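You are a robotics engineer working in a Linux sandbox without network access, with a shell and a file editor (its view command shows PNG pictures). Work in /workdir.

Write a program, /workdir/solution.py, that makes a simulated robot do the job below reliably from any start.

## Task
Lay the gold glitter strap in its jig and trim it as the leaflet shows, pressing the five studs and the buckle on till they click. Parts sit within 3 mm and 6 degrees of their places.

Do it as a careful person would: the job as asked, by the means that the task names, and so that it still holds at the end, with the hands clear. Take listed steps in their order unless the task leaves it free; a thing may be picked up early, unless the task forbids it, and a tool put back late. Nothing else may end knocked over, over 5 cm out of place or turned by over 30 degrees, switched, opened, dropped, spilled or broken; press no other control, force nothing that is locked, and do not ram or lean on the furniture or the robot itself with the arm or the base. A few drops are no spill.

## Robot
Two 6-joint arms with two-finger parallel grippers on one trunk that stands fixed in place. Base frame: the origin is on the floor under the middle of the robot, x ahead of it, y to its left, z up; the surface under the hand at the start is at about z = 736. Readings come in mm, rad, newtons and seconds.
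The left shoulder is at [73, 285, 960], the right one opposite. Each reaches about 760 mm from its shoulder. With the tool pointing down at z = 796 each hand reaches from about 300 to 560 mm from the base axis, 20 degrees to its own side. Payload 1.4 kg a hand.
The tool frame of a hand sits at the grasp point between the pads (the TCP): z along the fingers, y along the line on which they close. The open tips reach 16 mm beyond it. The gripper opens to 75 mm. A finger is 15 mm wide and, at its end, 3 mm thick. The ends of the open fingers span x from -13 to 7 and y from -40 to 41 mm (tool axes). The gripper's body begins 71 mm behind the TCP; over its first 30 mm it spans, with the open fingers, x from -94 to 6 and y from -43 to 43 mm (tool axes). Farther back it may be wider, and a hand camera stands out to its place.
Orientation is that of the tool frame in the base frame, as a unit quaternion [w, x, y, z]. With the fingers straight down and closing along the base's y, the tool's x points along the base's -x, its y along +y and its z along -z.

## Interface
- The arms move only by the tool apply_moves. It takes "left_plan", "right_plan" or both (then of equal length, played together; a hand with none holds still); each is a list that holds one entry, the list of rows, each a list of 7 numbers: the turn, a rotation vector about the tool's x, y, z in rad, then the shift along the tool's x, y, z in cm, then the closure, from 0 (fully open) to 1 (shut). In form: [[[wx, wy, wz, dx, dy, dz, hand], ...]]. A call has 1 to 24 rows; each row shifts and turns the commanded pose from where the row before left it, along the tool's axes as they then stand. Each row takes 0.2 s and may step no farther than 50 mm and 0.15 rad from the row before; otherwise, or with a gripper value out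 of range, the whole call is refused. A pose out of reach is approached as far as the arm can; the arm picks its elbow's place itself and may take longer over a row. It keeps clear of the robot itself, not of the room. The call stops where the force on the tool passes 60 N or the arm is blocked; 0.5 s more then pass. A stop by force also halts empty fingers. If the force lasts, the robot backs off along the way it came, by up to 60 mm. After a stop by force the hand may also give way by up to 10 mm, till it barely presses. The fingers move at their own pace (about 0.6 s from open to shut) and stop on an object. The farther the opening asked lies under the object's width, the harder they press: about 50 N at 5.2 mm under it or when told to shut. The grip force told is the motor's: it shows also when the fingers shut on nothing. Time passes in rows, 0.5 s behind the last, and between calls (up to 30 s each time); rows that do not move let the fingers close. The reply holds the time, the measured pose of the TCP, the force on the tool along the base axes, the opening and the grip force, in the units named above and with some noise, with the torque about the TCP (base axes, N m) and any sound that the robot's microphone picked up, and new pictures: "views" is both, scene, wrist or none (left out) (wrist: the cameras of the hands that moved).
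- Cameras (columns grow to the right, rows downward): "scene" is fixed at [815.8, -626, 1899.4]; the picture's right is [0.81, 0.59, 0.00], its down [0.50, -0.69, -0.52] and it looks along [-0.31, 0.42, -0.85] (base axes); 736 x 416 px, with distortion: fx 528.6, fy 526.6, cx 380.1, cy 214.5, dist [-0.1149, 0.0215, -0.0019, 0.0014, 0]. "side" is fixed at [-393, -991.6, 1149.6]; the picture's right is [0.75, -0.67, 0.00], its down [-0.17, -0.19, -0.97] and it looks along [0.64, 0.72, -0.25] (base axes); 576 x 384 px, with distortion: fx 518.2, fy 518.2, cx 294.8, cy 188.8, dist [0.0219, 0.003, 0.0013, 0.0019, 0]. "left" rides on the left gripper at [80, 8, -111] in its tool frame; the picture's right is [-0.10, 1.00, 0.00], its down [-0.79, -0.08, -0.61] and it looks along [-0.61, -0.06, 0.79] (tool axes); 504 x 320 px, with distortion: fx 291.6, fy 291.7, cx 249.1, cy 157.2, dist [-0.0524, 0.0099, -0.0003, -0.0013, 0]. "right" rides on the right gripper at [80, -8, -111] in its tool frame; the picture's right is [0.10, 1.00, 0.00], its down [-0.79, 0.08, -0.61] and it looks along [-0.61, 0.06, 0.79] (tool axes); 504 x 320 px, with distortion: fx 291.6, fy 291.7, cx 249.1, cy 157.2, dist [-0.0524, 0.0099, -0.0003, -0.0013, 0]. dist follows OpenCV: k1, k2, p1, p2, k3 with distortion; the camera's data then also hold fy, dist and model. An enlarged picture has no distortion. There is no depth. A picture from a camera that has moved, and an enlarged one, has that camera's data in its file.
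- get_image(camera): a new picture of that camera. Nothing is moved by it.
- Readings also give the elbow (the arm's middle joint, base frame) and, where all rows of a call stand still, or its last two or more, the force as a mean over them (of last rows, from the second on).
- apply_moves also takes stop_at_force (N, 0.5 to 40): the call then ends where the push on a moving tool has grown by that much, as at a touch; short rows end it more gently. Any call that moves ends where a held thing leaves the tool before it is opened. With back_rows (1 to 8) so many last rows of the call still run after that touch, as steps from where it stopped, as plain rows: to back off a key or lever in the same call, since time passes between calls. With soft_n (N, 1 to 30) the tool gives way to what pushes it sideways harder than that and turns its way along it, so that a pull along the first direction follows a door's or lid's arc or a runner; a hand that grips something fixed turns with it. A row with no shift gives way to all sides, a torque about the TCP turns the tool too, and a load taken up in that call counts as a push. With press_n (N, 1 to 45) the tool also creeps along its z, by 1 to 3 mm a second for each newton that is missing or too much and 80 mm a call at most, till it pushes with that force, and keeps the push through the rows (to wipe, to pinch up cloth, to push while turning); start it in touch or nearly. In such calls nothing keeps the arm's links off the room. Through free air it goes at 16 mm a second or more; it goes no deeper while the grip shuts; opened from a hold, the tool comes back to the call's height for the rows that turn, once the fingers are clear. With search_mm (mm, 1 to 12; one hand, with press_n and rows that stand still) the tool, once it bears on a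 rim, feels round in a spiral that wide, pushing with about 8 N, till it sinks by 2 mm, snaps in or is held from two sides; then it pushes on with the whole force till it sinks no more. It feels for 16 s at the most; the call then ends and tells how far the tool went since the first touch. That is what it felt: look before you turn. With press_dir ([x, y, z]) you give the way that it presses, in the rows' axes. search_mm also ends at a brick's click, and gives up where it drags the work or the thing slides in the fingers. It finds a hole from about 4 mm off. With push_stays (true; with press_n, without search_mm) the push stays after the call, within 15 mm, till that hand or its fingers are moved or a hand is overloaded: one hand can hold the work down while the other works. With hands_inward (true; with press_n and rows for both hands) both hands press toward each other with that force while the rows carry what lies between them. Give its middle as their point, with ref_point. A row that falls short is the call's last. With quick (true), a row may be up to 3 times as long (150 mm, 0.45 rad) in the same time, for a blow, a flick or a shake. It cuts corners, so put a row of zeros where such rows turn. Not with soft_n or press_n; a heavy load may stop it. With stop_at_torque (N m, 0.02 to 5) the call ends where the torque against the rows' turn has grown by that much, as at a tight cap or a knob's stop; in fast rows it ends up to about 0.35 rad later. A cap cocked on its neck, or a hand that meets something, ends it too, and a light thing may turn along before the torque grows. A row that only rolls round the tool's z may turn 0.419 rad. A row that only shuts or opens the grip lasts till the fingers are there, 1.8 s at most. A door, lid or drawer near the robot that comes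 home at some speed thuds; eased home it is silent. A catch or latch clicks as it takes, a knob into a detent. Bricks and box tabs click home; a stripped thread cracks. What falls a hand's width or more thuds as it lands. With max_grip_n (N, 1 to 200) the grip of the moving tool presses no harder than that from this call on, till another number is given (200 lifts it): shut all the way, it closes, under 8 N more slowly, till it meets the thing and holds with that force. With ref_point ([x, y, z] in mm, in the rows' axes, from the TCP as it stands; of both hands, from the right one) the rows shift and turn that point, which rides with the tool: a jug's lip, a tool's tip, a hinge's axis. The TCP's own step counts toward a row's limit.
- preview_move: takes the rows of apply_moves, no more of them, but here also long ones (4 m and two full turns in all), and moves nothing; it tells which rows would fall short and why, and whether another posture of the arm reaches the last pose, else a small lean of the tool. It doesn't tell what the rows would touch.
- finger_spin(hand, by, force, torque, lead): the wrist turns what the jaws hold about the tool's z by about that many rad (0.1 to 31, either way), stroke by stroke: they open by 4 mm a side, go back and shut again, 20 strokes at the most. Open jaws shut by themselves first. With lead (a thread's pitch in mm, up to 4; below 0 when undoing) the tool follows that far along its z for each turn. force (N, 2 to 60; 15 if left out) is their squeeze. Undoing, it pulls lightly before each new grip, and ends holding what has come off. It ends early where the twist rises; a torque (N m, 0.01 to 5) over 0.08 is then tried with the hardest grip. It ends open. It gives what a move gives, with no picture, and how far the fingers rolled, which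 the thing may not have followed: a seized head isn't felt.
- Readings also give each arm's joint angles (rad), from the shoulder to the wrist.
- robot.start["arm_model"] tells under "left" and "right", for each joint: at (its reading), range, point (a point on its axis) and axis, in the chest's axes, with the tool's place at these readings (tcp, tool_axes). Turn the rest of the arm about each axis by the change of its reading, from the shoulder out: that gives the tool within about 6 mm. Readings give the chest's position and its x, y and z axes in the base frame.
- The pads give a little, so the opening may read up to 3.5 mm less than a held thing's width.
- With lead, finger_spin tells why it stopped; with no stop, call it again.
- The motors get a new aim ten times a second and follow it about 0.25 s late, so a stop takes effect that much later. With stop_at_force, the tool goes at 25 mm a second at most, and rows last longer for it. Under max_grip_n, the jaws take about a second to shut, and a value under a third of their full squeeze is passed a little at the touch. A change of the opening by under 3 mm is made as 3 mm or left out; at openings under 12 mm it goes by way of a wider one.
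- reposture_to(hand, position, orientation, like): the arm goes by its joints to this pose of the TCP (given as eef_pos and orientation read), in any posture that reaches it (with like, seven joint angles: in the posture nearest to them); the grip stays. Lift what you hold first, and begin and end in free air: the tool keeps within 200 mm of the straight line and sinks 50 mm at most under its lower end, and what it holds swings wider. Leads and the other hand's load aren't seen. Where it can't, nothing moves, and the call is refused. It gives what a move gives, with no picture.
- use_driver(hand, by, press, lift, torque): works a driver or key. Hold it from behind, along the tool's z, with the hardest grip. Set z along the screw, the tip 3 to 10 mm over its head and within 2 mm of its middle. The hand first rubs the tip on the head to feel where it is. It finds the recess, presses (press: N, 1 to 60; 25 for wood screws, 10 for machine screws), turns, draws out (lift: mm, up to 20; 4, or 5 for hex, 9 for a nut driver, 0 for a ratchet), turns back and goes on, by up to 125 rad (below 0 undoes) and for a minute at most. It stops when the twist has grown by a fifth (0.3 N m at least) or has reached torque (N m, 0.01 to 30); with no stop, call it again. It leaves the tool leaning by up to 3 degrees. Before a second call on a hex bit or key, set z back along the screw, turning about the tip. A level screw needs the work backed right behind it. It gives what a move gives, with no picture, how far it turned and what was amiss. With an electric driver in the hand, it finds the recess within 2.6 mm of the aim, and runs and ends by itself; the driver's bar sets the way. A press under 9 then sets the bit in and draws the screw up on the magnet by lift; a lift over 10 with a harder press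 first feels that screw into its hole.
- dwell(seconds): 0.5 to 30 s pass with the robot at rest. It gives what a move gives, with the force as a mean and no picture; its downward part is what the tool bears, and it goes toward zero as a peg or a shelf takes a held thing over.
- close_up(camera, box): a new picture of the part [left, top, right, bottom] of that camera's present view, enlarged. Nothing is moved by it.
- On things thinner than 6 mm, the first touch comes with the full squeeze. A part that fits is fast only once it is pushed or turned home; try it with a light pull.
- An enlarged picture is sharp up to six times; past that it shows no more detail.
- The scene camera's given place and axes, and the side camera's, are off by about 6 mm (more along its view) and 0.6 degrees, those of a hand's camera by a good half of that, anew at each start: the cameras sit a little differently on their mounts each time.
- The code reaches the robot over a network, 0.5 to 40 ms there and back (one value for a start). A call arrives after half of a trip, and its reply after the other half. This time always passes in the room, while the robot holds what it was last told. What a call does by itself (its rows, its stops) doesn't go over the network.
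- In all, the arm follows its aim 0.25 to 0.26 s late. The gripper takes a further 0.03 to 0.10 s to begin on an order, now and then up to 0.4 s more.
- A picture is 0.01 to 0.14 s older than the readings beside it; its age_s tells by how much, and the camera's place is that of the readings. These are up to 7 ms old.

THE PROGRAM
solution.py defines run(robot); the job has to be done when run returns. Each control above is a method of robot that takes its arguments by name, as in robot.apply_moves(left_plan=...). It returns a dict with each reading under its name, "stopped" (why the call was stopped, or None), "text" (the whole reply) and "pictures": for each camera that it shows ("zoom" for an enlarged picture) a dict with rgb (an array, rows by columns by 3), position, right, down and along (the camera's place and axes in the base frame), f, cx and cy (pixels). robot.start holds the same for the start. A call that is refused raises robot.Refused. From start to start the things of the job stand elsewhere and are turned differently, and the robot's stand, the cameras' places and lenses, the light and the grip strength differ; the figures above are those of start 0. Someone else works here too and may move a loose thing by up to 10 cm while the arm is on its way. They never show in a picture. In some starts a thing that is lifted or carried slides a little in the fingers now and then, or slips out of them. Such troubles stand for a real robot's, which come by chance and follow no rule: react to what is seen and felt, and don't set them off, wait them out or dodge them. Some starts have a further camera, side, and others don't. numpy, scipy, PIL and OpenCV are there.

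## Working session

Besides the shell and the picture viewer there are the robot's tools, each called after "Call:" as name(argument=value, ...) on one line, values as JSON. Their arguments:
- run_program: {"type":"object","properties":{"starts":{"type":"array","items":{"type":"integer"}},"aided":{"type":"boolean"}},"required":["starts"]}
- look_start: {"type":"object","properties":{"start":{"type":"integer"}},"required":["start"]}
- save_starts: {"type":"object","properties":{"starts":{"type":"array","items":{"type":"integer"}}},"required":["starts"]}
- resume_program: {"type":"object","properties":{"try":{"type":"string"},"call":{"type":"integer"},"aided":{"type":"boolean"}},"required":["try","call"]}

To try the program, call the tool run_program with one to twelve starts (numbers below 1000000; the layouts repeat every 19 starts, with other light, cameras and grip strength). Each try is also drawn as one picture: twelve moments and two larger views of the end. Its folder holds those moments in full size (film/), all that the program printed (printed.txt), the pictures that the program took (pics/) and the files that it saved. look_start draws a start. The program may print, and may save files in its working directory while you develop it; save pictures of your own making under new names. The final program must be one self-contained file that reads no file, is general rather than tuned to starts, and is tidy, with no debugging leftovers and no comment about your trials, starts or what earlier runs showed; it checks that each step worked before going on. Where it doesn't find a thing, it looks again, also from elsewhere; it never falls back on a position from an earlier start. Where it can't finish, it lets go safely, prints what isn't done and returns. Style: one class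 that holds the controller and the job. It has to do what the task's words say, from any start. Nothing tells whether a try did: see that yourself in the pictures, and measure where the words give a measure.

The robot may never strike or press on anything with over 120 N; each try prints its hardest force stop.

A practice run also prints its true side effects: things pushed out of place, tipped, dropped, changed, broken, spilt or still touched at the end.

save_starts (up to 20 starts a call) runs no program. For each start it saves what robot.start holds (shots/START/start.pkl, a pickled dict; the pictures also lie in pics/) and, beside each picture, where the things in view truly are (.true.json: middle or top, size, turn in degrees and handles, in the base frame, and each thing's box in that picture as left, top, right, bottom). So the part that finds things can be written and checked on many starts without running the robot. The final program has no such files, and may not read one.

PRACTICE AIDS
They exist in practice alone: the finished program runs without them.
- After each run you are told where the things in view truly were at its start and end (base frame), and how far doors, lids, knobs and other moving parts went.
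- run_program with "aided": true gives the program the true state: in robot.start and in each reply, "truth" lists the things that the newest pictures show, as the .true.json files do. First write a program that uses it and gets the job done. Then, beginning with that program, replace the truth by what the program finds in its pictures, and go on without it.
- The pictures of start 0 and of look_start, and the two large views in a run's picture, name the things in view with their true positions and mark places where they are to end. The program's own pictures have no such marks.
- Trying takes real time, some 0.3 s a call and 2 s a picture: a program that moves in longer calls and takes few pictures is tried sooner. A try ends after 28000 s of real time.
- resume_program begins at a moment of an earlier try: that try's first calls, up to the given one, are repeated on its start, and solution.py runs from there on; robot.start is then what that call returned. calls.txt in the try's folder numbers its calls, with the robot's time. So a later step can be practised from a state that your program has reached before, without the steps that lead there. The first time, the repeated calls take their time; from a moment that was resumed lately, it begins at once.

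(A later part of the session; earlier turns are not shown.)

```bash
cd /workdir && cat src/g_job.py
```

```text
# ---------------------------------------------------------------- the controller and the job

class StrapTrimmer:
    """Calibrates each arm on the jig, then fetches and sets the parts by sight and feel.

    Once the jig is found, all poses are in its frame. A step that fails raises RuntimeError.
    """

    def __init__(self, robot):
        self.robot, self.reading = robot, robot.start
        self.scale = 1.0
        self.parts = make_parts()
        self.strap = self.parts[0]
        self.jig = Record(kind=Record(shape=jig_shape(), radius=135), frame=np.eye(4))
        self.leaflet, self.rest = [], []
        self.scene_base = pose(-TABLE * UP)
        self.arms = [self.make_arm("left", 1), self.make_arm("right", -1)]

    def make_arm(self, name, side):
        model = self.robot.start["arm_model"][name]
        tool = pose(model["tcp"] + 960 * UP, Rotation.from_matrix(np.transpose(model["tool_axes"])).as_rotvec())
        mount = inv(tool) @ camera_of(self.robot.start["pictures"][name])
        return Record(name=name, side=side, aim=joints_at(side, tool), gap=OPEN, told_mount=mount, mount=mount,
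                      base=self.scene_base, offsets=np.zeros(6), tips=None, sightings=[], parked=False,
                      load=None, held=None)

    # ------------------------------------------------------------ where the hands are

    def joints(self, arm):
        w, x, y, z = self.reading[arm.name + "_orientation"]
        return joints_at(arm.side, pose(self.reading[arm.name + "_eef_pos"],
                                        Rotation.from_quat((x, y, z, w)).as_rotvec()))

    def hand(self, arm, joints=None):
        """The true pose of the tool, now or at these readings of the joints."""
        return arm.base @ tool_at(arm.side, (self.joints(arm) if joints is None else joints) + arm.offsets)

    def solve(self, arm, tools):
        return joints_at(arm.side, inv(arm.base) @ tools) - arm.offsets

    def gap(self, arm):
        return self.reading[arm.name + "_finger_gap"]

    # ------------------------------------------------------------ keeping clear

    def clouds(self, thing, frame=None):
        frame = thing.frame if frame is None else frame
        return [] if frame is None else [apply(frame, self.scale * cloud) for cloud in thing.kind.shape.clouds]

    def obstacles(self, but=None):
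        clouds = [apply(self.scene_base, block((-100, 135), (-600, 600), (850, 930)))]  # the robot's own beam
        clouds += self.clouds(self.jig) + self.rest
        if self.leaflet:
            clouds.append((np.vstack(self.leaflet)[:, None] + block(*[(-6, 6)] * 3)[:8]).reshape(-1, 3))
        return clouds + [cloud for part in self.parts if part is not but for cloud in self.clouds(part)]

    def room(self, tools, balls, obstacles, enough):
        centres = balls[0] @ tools[:, :3, :3].transpose(0, 2, 1) + tools[:, None, :3, 3]
        return clearance(obstacles, centres, balls[1], enough)

    def stretch(self, arm, tools):
        """How near the arm comes to its limits at each pose: 0 if far, infinite if beyond."""
        joints = self.solve(arm, tools)
        left = np.minimum(joints - JOINT_LOW, JOINT_HIGH - joints)
        return np.where(left.min(-1) < 0, np.inf, 3 * (np.maximum(0, 1 - left / JOINT_EASE) ** 2).sum(-1))

    def strain(self, arm, tools, gap=None, but=None):
        """How ill the hand would come down to each of these poses; with a gap, counting what is in its way."""
        cost = ((np.arccos(np.clip(-tools[:, 2, 2], -1, 1)) - 0.25 * tools[:, 2, 0]) / 0.45) ** 2
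        cost += np.maximum(self.stretch(arm, tools), self.stretch(arm, raised(tools, LIFT)))
        able = np.isfinite(cost)
        if gap is not None and able.any():
            balls = hand_balls(gap)
            tips = apply(tools[able][0], balls[0])[:, 2].min()
            obstacles = [cloud for cloud in self.obstacles(but) if cloud[:, 2].max() > tips - 0.5]
            room = np.min([self.room(raised(tools[able], lift), balls, obstacles, 5) for lift in (0, 8, 25)], 0)
            cost[able] += ((5 - room) / 3) ** 2 + np.minimum(room + 1, 0) ** 2
        return cost

    # ------------------------------------------------------------ moving

    def send(self, arm, path):
        """Lead the aim of an arm's joints along a path; what the robot says of it."""
        rows, text = [], ""
        for goal in path:
            change = np.abs(goal - arm.aim)
            count = int(max(change.sum() / 0.14, change[:4].sum() / 0.07)) + 1
            for joints in np.linspace(arm.aim, goal, count + 1)[1:]:
                step = twist_between(np.eye(4), inv(tool_at(arm.side, arm.aim)) @ tool_at(arm.side, joints))
                rows.append(np.r_[step[3:], step[:3] / 10, 1 - arm.gap / OPEN].round(7).tolist())
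                arm.aim = joints
        for first in range(0, len(rows), 24):
            self.reading = self.robot.apply_moves(**{arm.name + "_plan": [rows[first:first + 24]]})
            text += self.reading["text"]
            if self.reading["stopped"]:
                arm.aim = self.joints(arm)
                raise RuntimeError(self.reading["stopped"])
        return text

    def set_gap(self, arm, gap):
        arm.gap = min(gap, OPEN)
        self.send(arm, [arm.aim] * 3)

    def slide(self, arm, shift):
        """Shift the hand along a straight line, with the lead that its aim has now."""
        start, lead = self.hand(arm), arm.aim - self.joints(arm)
        steps = np.linspace(0, 1, int(norm(shift) / 4) + 2)[1:]
        return self.send(arm, [self.solve(arm, pose(step * shift) @ start) + lead for step in steps])

    def settle(self, arm, goal, within, swing=0.0):
        """Correct the aim until the soft joints have brought the hand to a pose.

        Each try comes from above, and from one side by swing, so that friction and play stay alike.
        """
        wind_up = self.solve(arm, raised(goal, 6)) - self.solve(arm, goal) - swing * np.eye(6)[0]
        for attempt in range(12):
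            hand = self.hand(arm)
            miss = twist_between(hand, goal)
            miss[3:] *= norm(miss[3:]) > 0.01 + 0.01 * within
            if norm(miss[:2]) < within and abs(miss[2]) < within and not miss[3:].any():
                return
            aim = arm.aim + (0.7 if attempt else 1) * (self.solve(arm, nudged(hand, miss)) - self.joints(arm))
            self.send(arm, [aim + wind_up, aim])
        if norm(miss[:3]) > within + 5:
            raise RuntimeError("the hand can't get to its place")

    def travel(self, arm, goal, margin=20):
        """Go to a pose above the work, drawing the arm in and up as far as things in the way ask."""
        for other in self.arms:
            if other is not arm and not other.parked:
                self.park(other)
        arm.parked = False
        balls = hand_balls(arm.gap)
        if arm.load:
            points = apply(arm.held, self.scale * arm.load.kind.shape.points[::23])
            balls = np.r_[balls[0], points], np.r_[balls[1], np.zeros(len(points))]
        ends, ways = np.array([self.joints(arm), self.solve(arm, goal)]), []
        for tucked, share in product(TUCKED, (0, 0.15, 0.3, 0.5, 0.75, 1)):
            corners = np.insert(ends, 1, ends + share * (tucked - ends) * (0, 1, 1, 1, 1, 0), axis=0)
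            tools = np.array([self.hand(arm, joints) for first, last, count in zip(corners, corners[1:], (5, 20, 5))
                              for joints in np.linspace(first, last, count)])
            room = self.room(tools, balls, self.obstacles(arm.load), margin)
            ways.append((room.min() - 4 * share, corners))
            if room.min() > min(room[0], room[-1]) - 3:
                break
        self.send(arm, max(ways, key=lambda way: way[0])[1][1:])
        self.settle(arm, goal, 5)

    def park(self, arm):
        self.travel(arm, arm.base @ hand_pose((200, arm.side * 540, 980), arm.side), 30)
        arm.parked = True

    def push(self, arm, joints, force, point):
        """The aim with which the hand, at these joint angles, bears on a point with a force."""
        tool = tool_at(arm.side, joints + arm.offsets)
        force, lever = force @ arm.base[:3, :3], apply(inv(arm.base), point) - tool[:3, 3]
        torques = np.r_[force, np.cross(lever, force)] @ jacobian(arm.side, joints + arm.offsets)
        return joints + torques / JOINT_STIFFNESS

    # ------------------------------------------------------------ looking

    def zoom(self, name, camera, points):
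        """A picture of a camera, enlarged so that it just holds these points."""
        lens = self.robot.start["pictures"][name]
        size = np.array(lens["rgb"].shape[1::-1])
        seen = apply(inv(camera), points)
        flat = np.clip(seen[:, :2] / np.maximum(seen[:, 2:], 1), -1.1, 1.1)
        flat *= 1 + lens["dist"][0] * (flat ** 2).sum(1, keepdims=True)
        pixels = np.clip(flat * lens["f"] + (lens["cx"], lens["cy"]), 0, size)
        half = size * np.clip((np.ptp(pixels, axis=0) / size).max(), 1 / 6, 1) / 2
        middle = np.clip((pixels.min(0) + pixels.max(0)) / 2, half, size - half)
        box = np.r_[middle - half, middle + half].round().astype(int).tolist()
        return self.robot.close_up(camera=name, box=box)["pictures"]["zoom"]

    def snap(self, arm, place, radius):
        """A hand camera's view of what lies round a place, with the fingers masked."""
        camera = self.hand(arm) @ arm.mount
        picture = self.zoom(arm.name, camera, place + circle(radius, 0) * (1, 0.8, 1) @ camera[:3, :3].T)
        joints = joints_at(arm.side, camera_of(picture) @ inv(arm.told_mount))
        tool = self.hand(arm, joints)
        view = make_view(picture, tool @ arm.mount)
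        view.joints, view.tool = joints, tool
        fingers = finger_clouds(self.gap(arm)) + [block((-94, 6), (-75, 75), (-85, -66))]
        cover(view, [apply(tool, cloud) for cloud in fingers], 0.8 if arm.tips else 5)
        return view

    def snap_along(self, arm, frame, reach):
        """Two views that together hold the jig or the strap."""
        return [self.snap(arm, apply(frame, (self.scale * x, 0, 10)), 55 + reach) for x in (-65, 65)]

    def overview(self, name):
        """A fixed camera's whole view, and enlarged views of its parts that may show the table."""
        size = np.array(self.robot.start["pictures"][name]["rgb"].shape[1::-1])
        table = apply(self.scene_base, list(product(range(190, 760, 20), range(-560, 560, 20), [TABLE])))
        views = []
        for corner, span in [((0, 0), 1)] + [(corner, 0.35) for corner in product((0, 0.325, 0.65), repeat=2)]:
            box = np.r_[size * corner, size * corner + size * span].round().astype(int)
            if views and not ((project(views[0], table) > box[:2]) & (project(views[0], table) < box[2:])).all(1).any():
                continue
            picture = self.robot.close_up(camera=name, box=box.tolist())["pictures"]["zoom"]
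            views.append(make_view(picture, self.scene_base @ camera_of(picture)))
        return views

    # ------------------------------------------------------------ finding the work

    def find_jig(self):
        """Find the jig, make its frame the frame of the work, and note what stands round it."""
        for arm in self.arms:
            self.send(arm, [joints_at(arm.side, hand_pose((200, arm.side * 540, 980), arm.side))])
            arm.parked = True
        views = self.overview("scene")
        plan = plan_view(views, (150, -450), (750, 500), 1.5)
        fit = max(spot_jig(plan, 0.002), key=lambda fit: fit.quality)
        eye = plan.camera[:3, 3]
        self.scale = eye[2] / (eye[2] - fit.frame[2, 3])
        to_jig = inv(pose(eye + self.scale * (fit.frame[:3, 3] - eye), heading(fit.frame) * UP))
        self.scene_base = to_jig @ self.scene_base
        for arm in self.arms:
            arm.base = self.scene_base
        for view in views:
            view.camera = to_jig @ view.camera
        self.first = Record(base=self.scene_base, scale=self.scale, eye=views[0].camera[:3, 3])
        self.find_fixtures(plan_view(views, (-460, -220), (420, 400), 2.5))
        self.note_parts(plan_view(views, *TABLE_TOP, PLAN_PIXEL))

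    def find_fixtures(self, plan):
        shape, guesses = leaflet_shape(), level_poses([(0, 145, 0)], range(-12, 13, 2))
        fits = {size: locate([plan], shape, guesses, size, 170, (50, 50, 0.5, 0.005, 0.002, 0.1), 3)
                for size in (0.94, 0.98, 1.02, 1.06)}
        size = max(fits, key=lambda size: fits[size].quality)
        self.leaflet = [apply(fits[size].frame, size * cloud) for cloud in shape.clouds]
        shape = rest_shape()
        fit = locate([plan], shape, [pose((-245, 0, 0))], 1, 40, (50, 50, 0.5, 0.002, 0.002, 0.02), 2.5)
        self.rest = [apply(fit.frame, cloud) for cloud in shape.clouds]

    def spot(self, plan, kind):
        """The likely poses of loose parts of one kind in a plan, best first."""
        plan = Record(**{**vars(plan), "cover": plan.cover.copy()})
        cover(plan, self.leaflet, 3)
        if kind is self.strap.kind:
            fits = spot_strap(plan, kind, self.scale)
        else:
            known = [self.jig, self.strap] + [part for part in self.parts if part.seated]
            cover(plan, self.rest + [cloud for thing in known for cloud in self.clouds(thing)], 1)
            fits = spot_small(plan, kind, self.scale)
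        frames = []
        for fit in sorted(fits, key=lambda fit: -fit.quality):
            if fit.quality > 0.18 and all(norm(fit.frame[:3, 3] - frame[:3, 3]) > kind.radius for frame in frames):
                frames.append(fit.frame)
        return frames

    def note_parts(self, plan):
        spotted = {}
        for part in self.parts:
            if not part.seated:
                if id(part.kind) not in spotted:
                    spotted[id(part.kind)] = iter(self.spot(plan, part.kind))
                part.frame = next(spotted[id(part.kind)], None)

    # ------------------------------------------------------------ calibrating

    def calibrate(self, arm):
        """Learn the errors of an arm's joints and of its camera's mount from views of the jig."""
        tools = np.array([hand_pose((0, 0, 15), yaw * DEG, tilt * DEG) @ pose(turn=(sway * DEG, 0, 0))
                          @ pose((40, 0, -away)) for yaw, tilt, sway, away
                          in product(range(0, 360, 15), (-15, 0, 15, 30), (-20, 0, 20), (110, 180))])
        tools = tools[self.stretch(arm, tools) < 2]
        tools = tools[self.room(tools, hand_balls(OPEN), self.obstacles(), 50) > 45]
        joints = self.solve(arm, tools) * (2, 1, 1, 1, 1, 0.5)
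        novelty = 9 - np.abs(joints[:, 4:]).sum(1) - np.abs(tools[:, 2, 0]) + tools[:, 2, 3] / 200
        self.set_gap(arm, OPEN)
        for _ in range(14):
            choice = novelty.argmax()
            novelty = np.minimum(novelty, norm(joints - joints[choice], axis=1))
            self.travel(arm, tools[choice], 45)
            if not arm.tips:
                self.sight_fingertips(arm)
            self.sight_jig(arm)
            if len(arm.sightings) >= 8 and arm.tips:
                return
        if len(arm.sightings) < 3:
            raise RuntimeError(f"the {arm.name} hand's camera doesn't see the jig")

    def sight_fingertips(self, arm):
        views = [make_view(self.zoom(arm.name, arm.mount, [(FINGER_FRONT, side * OPEN / 2, 8)]), arm.told_mount)
                 for side in (-1, 1)]
        for view in views:
            cover(view, [block((-90, 9), (-60, 60), (-60, -5))], 0)
        shape = make_shape([[cloud] for cloud in finger_clouds(OPEN, (FINGER[0], (-25, -37, 10)))], spacing=0.3)
        guesses = [pose(depth * arm.told_mount[:3, 2]) for depth in (0, -3, 3, -6, 6, -9, 9)]
        fit = locate(views, shape, guesses, 1, 10, (5, 5, 5, 0.004, 0.004, 0.004), 0.4, 7)
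        if fit.quality > 0.5:
            arm.tips = Record(seen=apply(inv(arm.told_mount) @ fit.frame, BETWEEN_TIPS))
            self.fit_arms()

    def sight_jig(self, arm):
        reach = 35 if len(arm.sightings) < 3 else 12
        views = self.snap_along(arm, np.eye(4), reach)
        tilts = [(0, 0), (3, 0), (-3, 0), (0, 3), (0, -3)]
        guesses = [pose(z * UP, np.array([*tilt, yaw]) * DEG)
                   for z, yaw, tilt in product((0, -10, 10, -20, 20), (0, -3, 3, -6, 6), tilts)]
        spread = (20, 20, 20, 0.1, 0.1, 0.1)
        fit = max((locate(pair, self.jig.kind.shape, guesses[:reach * 4], self.scale, reach, spread, 1.5, 4)
                   for pair in (views, views[::-1])), key=lambda fit: fit.quality)
        for grain in (1.5, 0.8):
            fit = refine(views, self.jig.kind.shape, fit.frame, self.scale, fit.frame, spread, grain)
        if fit.quality > 0.4 and np.trace(fit.doubt) < 2:
            seen = inv(views[0].camera) @ fit.frame
            seen[:3, 3] /= self.scale
            doubt = fit.doubt + np.diag(np.square((0.7, 0.7, 0.4, 0.003, 0.003, 0.003)))
            arm.sightings.append(Record(joints=views[0].joints, seen=seen, weight=inv(np.linalg.cholesky(doubt))))
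            self.fit_arms()

    def fit_arms(self):
        """Fit the work's scale and each arm's base, camera mount and joint offsets to all sightings."""
        spread = np.r_[15, 15, 12, [3.5] * 3, [0.006] * 3, [0.04] * 6]
        arms = [arm for arm in self.arms if arm.tips or arm.sightings]

        def misses(values):
            self.scale, found = self.first.scale * (1 + 0.02 * values[0]), []
            for arm, errors in zip(arms, values[1:].reshape(-1, 15) * spread):
                arm.base = pose(errors[:3]) @ self.first.base
                arm.mount, arm.offsets = nudged(arm.told_mount, errors[3:9]), errors[9:]
                if arm.tips:
                    found.append((apply(arm.mount, arm.tips.seen) - BETWEEN_TIPS) / 0.3)
                for sighting in arm.sightings:
                    seen = sighting.seen.copy()
                    seen[:3, 3] *= self.scale
                    jig = self.hand(arm, sighting.joints) @ arm.mount @ seen
                    found.append(sighting.weight @ twist_between(np.eye(4), jig))
            return np.concatenate([values, *found])

        self.misfit = misses(least_squares(misses, np.zeros(1 + 15 * len(arms)), loss="soft_l1", f_scale=2, max_nfev=25).x)
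        self.scene_base = pose(self.first.eye * (self.scale / self.first.scale - 1)) @ self.first.base

    # ------------------------------------------------------------ measuring parts

    def sight(self, arm, part, reach):
        """Measure a part that lies within reach of where it is thought to be; whether it is there."""
        kind, frame = part.kind, part.frame
        if part is self.strap:
            views = self.snap_along(arm, frame, reach)
            turns = [np.array(turn) * reach / 600 for turn in product((0, -4, 4), (0, -1, 1), (0, -1, 1, -2, 2))]
            spread = (reach, reach, reach / 2, 0.1, 0.05, 0.1)
        else:
            views = [self.snap(arm, apply(frame, 5 * UP), self.scale * kind.radius + reach + 4)]
            turns = [yaw * UP for yaw in ((0,) if kind.symmetry > 6 else (0, -0.1, 0.1, -0.2, 0.2))]
            spread = (reach, reach, 3, 0.01, 0.01, 0.2)
        ray = unit(frame[:3, 3] - views[0].camera[:3, 3])
        guesses = [pose(depth * ray) @ frame @ pose(turn=turn)
                   for depth in ((0, -reach / 2, reach / 2) if part is self.strap else (0,)) for turn in turns]
        fit = locate(views, kind.shape, guesses, self.scale, reach, spread, 0.7 + kind.radius / 150, 5)
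        fit = refine(views, kind.shape, fit.frame, self.scale, frame, spread, 0.4 + kind.radius / 300)
        if fit.quality > 0.15:
            part.frame = fit.frame
        return fit.quality > 0.15

    def sight_load(self, arm, reach):
        """Measure how a hand holds its load."""
        part, kind = arm.load, arm.load.kind
        frame = self.hand(arm) @ arm.held
        if part is self.strap:
            views = self.snap_along(arm, frame, reach)
        else:
            views = [self.snap(arm, apply(frame, 5 * UP), self.scale * kind.radius + reach + 2)]
        frame = views[0].tool @ arm.held
        spread = (1, 1, 1, 0.03, 0.03, 0.1)
        guesses = [frame @ pose(turn=yaw * UP) for yaw in np.array((0, -1, 1, -2, 2)) * 2 / (kind.radius + 5)]
        fit = locate(views, kind.shape, guesses, self.scale, reach, spread, 0.5 + kind.radius / 150)
        fit = refine(views, kind.shape, fit.frame, self.scale, frame, spread, 0.3 + kind.radius / 300)
        if fit.quality < 0.1:
            raise RuntimeError(f"the {part.name} isn't seen in the hand")
        arm.held = inv(views[0].tool) @ fit.frame
        return views

    def sight_support(self, arm, part, reach, views=None):
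        """Measure what a part is set on: the jig, or the strap round the part's post."""
        support = self.jig if part is self.strap else self.strap
        views = views or [self.snap(arm, apply(support.frame, self.scale * part.place * (1, 1, 0)), 65)]
        hiding = [cloud for other in self.parts[1:] if other.seated for cloud in self.clouds(other)]
        for view in views:
            cover(view, hiding + (self.clouds(part, view.tool @ arm.held) if arm.load else []), 1.5)
        spread = (reach, reach, 1, 0.005, 0.005, 0.01)
        fit = locate(views, support.kind.shape, [support.frame], self.scale, reach, spread, 1.0)
        fit = refine(views, support.kind.shape, fit.frame, self.scale, support.frame, spread, 0.6)
        if fit.quality < 0.1:
            raise RuntimeError(f"the seat of the {part.name} isn't seen")
        support.frame = fit.frame

    def seat(self, part):
        support = self.jig if part is self.strap else self.strap
        return support.frame @ pose(self.scale * part.place, part.yaw * UP)

    # ------------------------------------------------------------ handling parts

    def grip_costs(self, arm, part, frame, opening):
        """For each way to hold a part at a pose: the least strain, and the grip that has it."""
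        costs, grips = [], []
        for grip in grips_on(part.kind, self.scale):
            strain = self.strain(arm, frame @ grip.tools, opening and grip.width + opening, part) + grip.cost
            costs.append(strain.min())
            grips.append(Record(tool=grip.tools[strain.argmin()], width=grip.width))
        return np.array(costs), grips

    def plan(self, part):
        moves = []
        for arm in self.arms:
            costs, grips = self.grip_costs(arm, part, part.frame, 14)
            costs = costs + self.grip_costs(arm, part, self.seat(part), 5)[0]
            moves.append(Record(cost=costs.min(), arm=arm, grip=grips[costs.argmin()]))
        return min(moves, key=lambda move: move.cost)

    def pick(self, arm, part, grip):
        arm.gap = OPEN
        self.travel(arm, raised(part.frame @ grip.tool, LIFT))
        if not self.sight(arm, part, 25):
            raise RuntimeError(f"the {part.name} isn't where it was")
        self.settle(arm, raised(part.frame @ grip.tool, 30), 2)
        if not self.sight(arm, part, 5):
            raise RuntimeError(f"the {part.name} isn't where it was")
        self.set_gap(arm, grip.width + 14)
        self.settle(arm, raised(part.frame @ grip.tool, 14), 1.5)
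        self.settle(arm, raised(part.frame @ grip.tool, 3), 1.5)
        if not self.sight(arm, part, 4):
            raise RuntimeError(f"the {part.name} isn't between the fingers")
        self.settle(arm, part.frame @ grip.tool, 0.7)
        self.set_gap(arm, 0)
        held = inv(self.hand(arm)) @ part.frame
        arm.load, arm.held = part, pose((0, -apply(held, self.scale * part.kind.grip_at)[1], 0)) @ held
        self.slide(arm, LIFT * UP)
        if not -4 < self.gap(arm) - grip.width < 3:
            raise RuntimeError(f"the fingers missed the {part.name}")
        self.sight_load(arm, 4)

    def put(self, arm, part):
        turns = like_turns(part.kind)
        turn = turns[self.strain(arm, self.seat(part) @ turns @ inv(arm.held), self.gap(arm) + 6, part).argmin()]
        slide = self.scale * part.slide
        self.travel(arm, raised(self.seat(part) @ turn @ inv(arm.held), LIFT))
        for height, within in [(slide + 10, 1.5)] + [(slide + 2, 0.6)] * 5:
            views = self.sight_load(arm, 3)
            self.sight_support(arm, part, 4, views if part is self.strap else None)
            goal = raised(self.seat(part) @ turn @ inv(arm.held), height)
            if within < 1 and norm(twist_between(self.hand(arm), goal)[:3] * (1, 1, 0.5)) < 0.8:
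                break
            self.settle(arm, goal, within, 0.014)
        self.lower(arm, part, slide)
        self.set_gap(arm, self.gap(arm) + 7)
        part.frame, part.seated, arm.load = self.hand(arm) @ arm.held, True, None
        self.slide(arm, LIFT * UP)

    def lower(self, arm, part, slide):
        self.slide(arm, -(slide + 8) * UP)
        joints, point = self.joints(arm), (self.hand(arm) @ arm.held)[:3, 3]
        for force in ((6, 12, 20, 30, 40, 48) if part.clicks else (6,)):
            if "click" in self.send(arm, [self.push(arm, joints, -force * UP, point)]):
                break
        self.send(arm, [self.push(arm, joints, -3 * UP, point)])
        self.send(arm, [self.joints(arm)])

    def work(self):
        self.find_jig()
        for arm in self.arms[::-1]:
            self.calibrate(arm)
        for part in self.parts:
            move = self.plan(part)
            self.pick(move.arm, part, move.grip)
            self.put(move.arm, part)
        self.park(move.arm)


def run(robot):
    StrapTrimmer(robot).work()
```

```bash
cd /workdir && cat src/b_shapes.py src/c_vision.py
```

```text
# ---------------------------------------------------------------- shapes of the things

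def circle(radius, z, at=(0, 0), count=24):
    angle = np.arange(count) * 2 * np.pi / count
    return np.c_[at[0] + radius * np.cos(angle), at[1] + radius * np.sin(angle), np.full(count, z)]


def lathe(profile, at=(0, 0), count=24):
    """Corners of a round body with this (radius, height) profile."""
    return np.vstack([circle(radius, z, at, count) for radius, z in profile])


def block(xs, ys, zs, bevel=0.0):
    corners = np.array(list(product(xs, ys, zs)), float)
    inward = -bevel * np.sign(corners - corners.mean(0))
    return np.vstack([corners + inward * (1 - axis) for axis in np.eye(3)])


def solids_of(clouds):
    """The face planes of the convex hulls of some point clouds."""
    planes = [np.unique(ConvexHull(cloud).equations.round(5), axis=0) for cloud in clouds]
    return Record(planes=np.vstack(planes), first=np.cumsum([0] + [len(p) for p in planes[:-1]]))


def outside(solids, points):
    """About how far each point lies outside the nearest solid."""
    heights = points @ solids.planes[:, :3].T + solids.planes[:, 3]
    return np.maximum.reduceat(heights, solids.first, axis=1).min(1)


def hidden(solids, points, eye):
    """Whether a solid stands between each point and the eye."""
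    heights = points @ solids.planes[:, :3].T + solids.planes[:, 3] + 0.05
    slopes = (eye - points) @ solids.planes[:, :3].T + 1e-9
    crossing = -heights / slopes
    enters = np.maximum.reduceat(np.where(slopes < 0, crossing, 0), solids.first, axis=1)
    leaves = np.minimum.reduceat(np.where(slopes > 0, crossing, 1), solids.first, axis=1)
    return (np.maximum(enters, 0) < np.minimum(leaves, 1)).any(1)


def edge_samples(start, end, normals, drawn, spacing):
    """Rows of place, direction, the two face normals, 'always shows' and length, along an edge."""
    length = norm(end - start)
    count = max(1, round(length / spacing))
    return [np.r_[start + (end - start) * (i + 0.5) / count, (end - start) / length, *normals,
                  drawn, length / count] for i in range(count)]


def make_shape(bodies, lines=(), spacing=1.0, creases=False):
    """A thing as a camera sees it: the outlines of its bodies, and closed lines on its top.

    Each body is a list of convex point clouds that are fused.
    """
    rows = []
    for body in bodies:
        for index, cloud in enumerate(body):
            hull = ConvexHull(cloud)
            normals, found = hull.equations[:, :3], []
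            for face, neighbours in enumerate(hull.neighbors):
                for corner, other in enumerate(neighbours):
                    if face < other and normals[face] @ normals[other] < 0.9999:
                        ends = cloud[np.delete(hull.simplices[face], corner)]
                        drawn = creases and normals[face] @ normals[other] < 0.85
                        found += edge_samples(*ends, normals[[face, other]], drawn, spacing)
            found = np.array(found)
            if len(body) > 1:
                found = found[outside(solids_of(body[:index] + body[index + 1:]), found[:, :3]) > 0.02]
            rows += list(found)
    for line in lines:
        for ends in zip(line, np.roll(line, 1, axis=0)):
            rows += edge_samples(*ends, (UP, UP), 1, spacing)
    rows = np.array(rows)
    clouds = [cloud for body in bodies for cloud in body]
    return Record(points=rows[:, :3], along=rows[:, 3:6], faces=rows[:, 6:12].reshape(-1, 2, 3),
                  drawn=rows[:, 12] > 0, length=rows[:, 13], solids=solids_of(clouds), clouds=clouds)


def jig_shape():
    """The jig: origin under its middle, x from the blue stop toward the strap's round end."""
    pins = [(x, side * y) for x, y in ((-108, 25), (66, 25), (109, 18.1)) for side in (-1, 1)]
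    clouds = [block((-135, 135), (-40, 40), (0, 10), 1.1), block((-116, 111.7), (-14.6, 14.6), (10, BED)),
              block((-128, -116), (-24, 24), (10, 26), 1.0)]
    clouds += [block((side * 135, side * 156.5), (-11.8, 11.8), (0, 2.3)) for side in (-1, 1)]
    clouds += [lathe([(4, 10), (4, 24), (2, 26)], at, 16) for at in pins]
    return make_shape([[cloud] for cloud in clouds], spacing=2)


def rest_shape():
    """The wooden rest beside the jig: a bar between two cross pieces."""
    clouds = [block((-30, 30), (y - 6, y + 6), (0, 16)) for y in (-70, 70)]
    return make_shape([[cloud] for cloud in clouds + [block((-8, 8), (-64, 64), (0, 6))]], spacing=3)


def leaflet_shape():
    """The leaning leaflet on its foot plate: origin under the middle of its lower edge."""
    board = apply(pose(turn=(-30 * DEG, 0, 0)), block((-210, 210), (-3, 0), (0, 304)))
    return make_shape([[board], [block((-210, 210), (0, 190), (0, 3))]], spacing=6)


def strap_shape():
    """The strap with its posts and their dark washers: origin under its middle."""
    angle = np.linspace(-90, 90, 11) * DEG
    rim = np.r_[np.c_[84.8 + 30 * np.cos(angle), 20 * np.sin(angle)], [(-115, 20), (-115, -20)]]
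    clouds = [np.array([(x * (1 - inset / 115), y * (1 - inset / 20), z)
                        for x, y in rim for z, inset in ((0, 0), (3, 0), (STRAP_TOP, 1))])]
    clouds += [lathe([(2.5, STRAP_TOP), (2.5, top - 1.5), (1.55, top)], at, 12)
               for at, top in zip(POSTS, [TALL_TOP] + [SHORT_TOP] * 6)]
    washers = [circle(5.07, STRAP_TOP + 0.08, at) for at in POSTS]
    return make_shape([[cloud] for cloud in clouds], washers + [post[-12:] for post in clouds[1:]], 1.5)


def ring_shape(radius):
    petal = 0.362 * radius
    profile = [(petal - 1.6, 0), (petal, 1.5), (petal, 6.3), (petal - 1.6, 8)]
    petals = [lathe(profile, at[:2], 20) for at in circle(radius - petal, 0, count=6)]
    return make_shape([petals + [lathe([(0.6 * radius, 0), (0.6 * radius, 8)])]],
                      [circle(4.7, 8)], creases=True)


def stud_shape(head):
    return make_shape([[lathe([(7.5, 0), (7.5, 8)], count=36)], [lathe(head)]], spacing=0.7, creases=True)


def buckle_shape():
    rim = [lathe([(5, 0), (6, 1), (6, 6.95), (5, 8)], at, 16) for at in product((-11, 11), (-17, 17))]
    slot = np.array([(4.5, -18, 8), (13, -18, 8), (13, 18, 8), (4.5, 18, 8)])
    holes = [circle(4, 8, (0, y)) for y in (-11, 11)]
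    return make_shape([[np.vstack(rim)]], holes + [slot, slot * (-1, 1, 1)], creases=True)


def finger_clouds(gap, levels=FINGER):
    """The two fingers at this opening, as convex slices in the tool frame."""
    return [np.array([(x, side * (gap / 2 + y), z) for z, back, thick in pair
                      for x in (back, FINGER_FRONT) for y in (0.3, thick)])
            for side in (-1, 1) for pair in zip(levels, levels[1:])]


def hand_balls(gap):
    """Centres and radii of balls that stand for the hand, in the tool frame."""
    levels, balls = np.array(FINGER, float)[::-1], []
    for z in (16, 13, 9, 4, -2, -10, -20, -35, -58):
        back, thick = (np.interp(z, levels[:, 0], levels[:, column]) for column in (1, 2))
        balls += [(x, side * (gap + thick) / 2, z, thick / 2)
                  for x in np.linspace(back + thick / 2, FINGER_FRONT - thick / 2, 5) for side in (-1, 1)]
    balls += [(x, y, z, 22) for x, y, z in product((-78, -44, -10), (-30, 0, 30), (-88, -125))]
    balls += [(85, 0, -120, 36), (40, 0, -125, 25), (-44, 0, -170, 50), (-44, 0, -235, 55)]
    return np.array(balls)[:, :3], np.array(balls)[:, 3]


def clearance(clouds, centres, radii, enough):
    """How far each set of balls keeps from the table and from these convex clouds, up to enough."""
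    room = np.minimum(centres[..., 2] - radii + 6, enough)
    radii = np.broadcast_to(radii, room.shape)
    low, high = centres - (radii + enough)[..., None], centres + (radii + enough)[..., None]
    lowest, highest = low.reshape(-1, 3).min(0), high.reshape(-1, 3).max(0)
    for cloud in clouds:
        if (highest > cloud.min(0)).all() and (lowest < cloud.max(0)).all():
            near = ((high > cloud.min(0)) & (low < cloud.max(0))).all(-1)
            if near.any():
                room[near] = np.minimum(room[near], outside(solids_of([cloud]), centres[near]) - radii[near])
    return room.min(-1)


# ---------------------------------------------------------------- fitting shapes to pictures

def make_view(picture, camera):
    """An undistorted picture with the pose of its camera."""
    tones = np.log(picture["rgb"].astype(np.float32) + 30)
    grey = tones.mean(2, keepdims=True)
    return Record(rgb=picture["rgb"], camera=camera, f=picture["f"],
                  middle=np.array([picture["cx"], picture["cy"]]),
                  size=np.array(picture["rgb"].shape[1::-1]),
                  tones=grey + 3 * (tones - grey), cover=np.zeros(tones.shape[:2], np.uint8))


def camera_of(picture):
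    axes = np.array([picture["right"], picture["down"], picture["along"]]).T
    return pose(picture["position"], Rotation.from_matrix(axes).as_rotvec())


def project(view, points):
    seen = apply(inv(view.camera), points)
    return view.middle + view.f * seen[..., :2] / np.maximum(seen[..., 2:], 1)


def on_level(view, pixels, z):
    """Where the rays through these pixels meet the height z."""
    flat = (np.asarray(pixels, float) - view.middle) / view.f
    rays = np.concatenate([flat, np.ones_like(flat[..., :1])], -1) @ view.camera[:3, :3].T
    return view.camera[:3, 3] + rays * (z - view.camera[2, 3]) / np.minimum(rays[..., 2:], -1e-3)


def sample(image, pixels):
    pixels = np.clip(pixels, -9, 9999).astype(np.float32)
    return cv2.remap(image, pixels[..., 0], pixels[..., 1], cv2.INTER_LINEAR, None, cv2.BORDER_REPLICATE)


def plan_view(views, low, high, pixel):
    """The table between two corners, put together from views of one place as if seen straight down."""
    eye = views[0].camera[:3, 3]
    xs, ys = np.arange(low[0], high[0], pixel), np.arange(high[1], low[1], -pixel)
    ground = np.dstack([*np.meshgrid(xs, ys), np.zeros((len(ys), len(xs)))])
    rgb, cover = np.zeros(ground.shape, np.uint8), np.ones(ground.shape[:2], np.uint8)
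    for view in views:
        pixels = project(view, ground)
        shown = in_sight(view, pixels, 1)
        rgb[shown], cover[shown] = sample(view.rgb, pixels)[shown], 0
    plan = make_view(dict(rgb=rgb, f=eye[2] / pixel, cx=(eye[0] - xs[0]) / pixel, cy=(ys[0] - eye[1]) / pixel),
                     pose(eye, (np.pi, 0, 0)))
    plan.cover = cover
    return plan


def in_sight(view, pixels, border=3):
    """Whether pixels lie in the picture and aren't covered by the fingers or what they hold."""
    nearest = np.clip(pixels, border, view.size - 1 - border)
    index = nearest.round().astype(int)
    return (nearest == pixels).all(-1) & (view.cover[index[..., 1], index[..., 0]] == 0)


def cover(view, clouds, margin):
    """Mark what these convex point clouds hide in a view, and a margin round it."""
    for cloud in clouds:
        rim = cv2.convexHull(np.clip(project(view, cloud), -3e4, 3e4).astype(np.int32))
        width = 2 * margin * view.f / norm(cloud - view.camera[:3, 3], axis=1).mean()
        cv2.fillConvexPoly(view.cover, rim, 1)
        cv2.polylines(view.cover, [rim], True, 1, int(width) + 1)


def outline(view, shape, frame, scale, most=500):
    """The edge points of a shape that show in a view, with their pixels and normals."""
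    eye = apply(inv(frame), view.camera[:3, 3]) / scale
    facing = np.einsum("nkj,nj->nk", shape.faces, eye - shape.points) > 0
    index = np.flatnonzero((facing[:, 0] != facing[:, 1]) | (shape.drawn & facing[:, 0]))
    whole = shape.length[index].sum()
    index = index[in_sight(view, project(view, apply(frame, scale * shape.points[index])))]
    share = shape.length[index].sum() / whole
    index = index[::len(index) // most + 1]
    if len(index):
        index = index[~hidden(shape.solids, shape.points[index], eye)]
    points = scale * shape.points[index]
    pixels = project(view, apply(frame, points))
    along = unit(project(view, apply(frame, points + 0.01 * shape.along[index])) - pixels)
    weight = np.sqrt(shape.length[index])
    sector = (np.angle(along @ (1, 1j)) * 12 / np.pi).round().astype(int) % 12
    crowd = ndimage.convolve1d(np.bincount(sector, weight, 12), (0.5, 1, 0.5), mode="wrap")
    weight = weight / (0.3 + crowd[sector] / (crowd.mean() + 1e-9))  # long edges mustn't outvote the rest
    return Record(points=points, pixels=pixels, along=along, across=along[:, ::-1] * (1, -1),
                  weight=weight, share=share)


def edge_field(view, shrink):
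    """The direction of the edge at each pixel of the shrunk picture, as a doubled angle."""
    tones = cv2.GaussianBlur(view.tones, (0, 0), max(1.0, 0.7 * shrink))
    grid = np.dstack(np.meshgrid(*[np.arange(0, side, shrink) for side in view.size]))
    down, right = np.gradient(sample(tones, grid), axis=(0, 1))
    slope = right + 1j * down
    field = (slope ** 2).sum(2) / ((np.abs(slope) ** 2).sum(2) + 0.05 ** 2)
    return (field * in_sight(view, grid, 0)).astype(np.complex64)


def search(view, shape, guesses, scale, reach, grain):
    """Slide each guessed pose across the view, by up to reach; the poses, best first."""
    distance = norm(guesses[0][:3, 3] - view.camera[:3, 3])
    per_mm = view.f / max(apply(inv(view.camera), guesses[0][:3, 3])[2], 0.6 * distance)
    shrink = max(1.0, grain * per_mm)
    span = int(np.ceil(reach * per_mm / shrink))
    windows = np.lib.stride_tricks.sliding_window_view(
        np.pad(edge_field(view, shrink), span + 1), (2 * span + 1,) * 2)
    found = []
    for guess in guesses:
        edge = outline(view, shape, guess, scale, 250)
        if len(edge.points) < 15:
            continue
        cells = (edge.pixels / shrink).round().astype(int) + 1
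        wanted = np.conj(edge.across @ (1, 1j)) ** 2 * edge.weight / edge.weight.sum()
        scores = np.tensordot(wanted.astype(np.complex64), windows[cells[:, 1], cells[:, 0]], 1).real
        shift = (np.array(np.unravel_index(scores.argmax(), scores.shape))[::-1] - span) * shrink
        depth = np.median(apply(inv(view.camera) @ guess, edge.points)[:, 2])
        found.append((scores.max(), pose(view.camera[:3, :2] @ shift * depth / view.f) @ guess))
    return [frame for _, frame in sorted(found, key=lambda entry: -entry[0])]


def nearest_edges(view, edge, span):
    """For each outline point, the offset of the likeliest edge across it, and how clear that is."""
    steps = np.arange(-span - 2, span + 3)
    lines = edge.pixels[:, None] + steps[:, None] * edge.across[:, None]
    strips = [sample(view.tones, lines + k * edge.along[:, None]) for k in range(-3, 4)]
    slope = norm(ndimage.gaussian_filter1d(np.mean(strips, 0), 1.0, axis=1, order=1), axis=2)
    askew = norm(ndimage.gaussian_filter1d(sum(strips[4:]) - sum(strips[:3]), 1.0, axis=1), axis=2) / 12
    before, here, after = slope[:, 1:-3], slope[:, 2:-2], slope[:, 3:-1]
    clear = here ** 2 / (here ** 2 + (3 * askew[:, 2:-2]) ** 2 + 0.03 ** 2) * (here >= before) * (here > after)
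    best = (clear * np.sqrt(here) * np.exp(-(steps[2:-2] / span) ** 2)).argmax(1)
    before, here, after, clear = (a[np.arange(len(best)), best] for a in (before, here, after, clear))
    return best - span + np.clip(0.5 * (after - before) / (2 * here - before - after + 1e-9), -1, 1), clear


def refine(views, shape, frame, scale, prior, spread, grain):
    """Fit a pose to the edges in the views; it is held to the prior within spread (mm, rad)."""
    fit = Record(frame=frame, quality=0.0, share=0.0, doubt=np.diag(np.square(spread)))
    stiffness = np.diag(1 / np.square(spread))
    for width in grain * np.array([3, 3, 2, 2, 1.4, 1, 1, 0.7, 0.7]):
        normal, pull = stiffness.copy(), stiffness @ twist_between(frame, prior)
        met = total = share = 0
        for view in views:
            edge = outline(view, shape, frame, scale)
            if len(edge.points) < 15:
                continue
            points = apply(frame, edge.points)
            depth = apply(inv(view.camera), points)[:, 2]
            span = max(2, round(width * view.f / np.median(depth)))
            offset, clear = nearest_edges(view, edge, span)
            sideways = ((edge.pixels - view.middle) * edge.across).sum(1)
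            shift = np.c_[view.f * edge.across, -sideways] / depth[:, None] @ view.camera[:3, :3].T
            rows = np.c_[shift, np.cross(points - frame[:3, 3], shift)]
            weight = edge.weight * clear / (1 + (offset / (0.45 * span)) ** 2) ** 2
            normal += 0.3 * rows.T @ (rows * weight[:, None])
            pull += 0.3 * rows.T @ (weight * offset)
            met, total, share = met + weight.sum(), total + edge.weight.sum(), share + edge.share
        if not total:
            break
        frame = nudged(frame, np.linalg.solve(normal, pull))
        fit = Record(frame=frame, quality=met / total, share=share, doubt=inv(normal))
    return fit


def locate(views, shape, guesses, scale, reach, spread, grain, tries=3):
    """The best fit of a shape near any of the guessed poses."""
    found = search(views[0], shape, guesses, scale, reach, grain)[:tries] or guesses[:1]
    fits = [refine(views, shape, frame, scale, frame, spread, grain) for frame in found]
    return max(fits, key=lambda fit: fit.quality)
```

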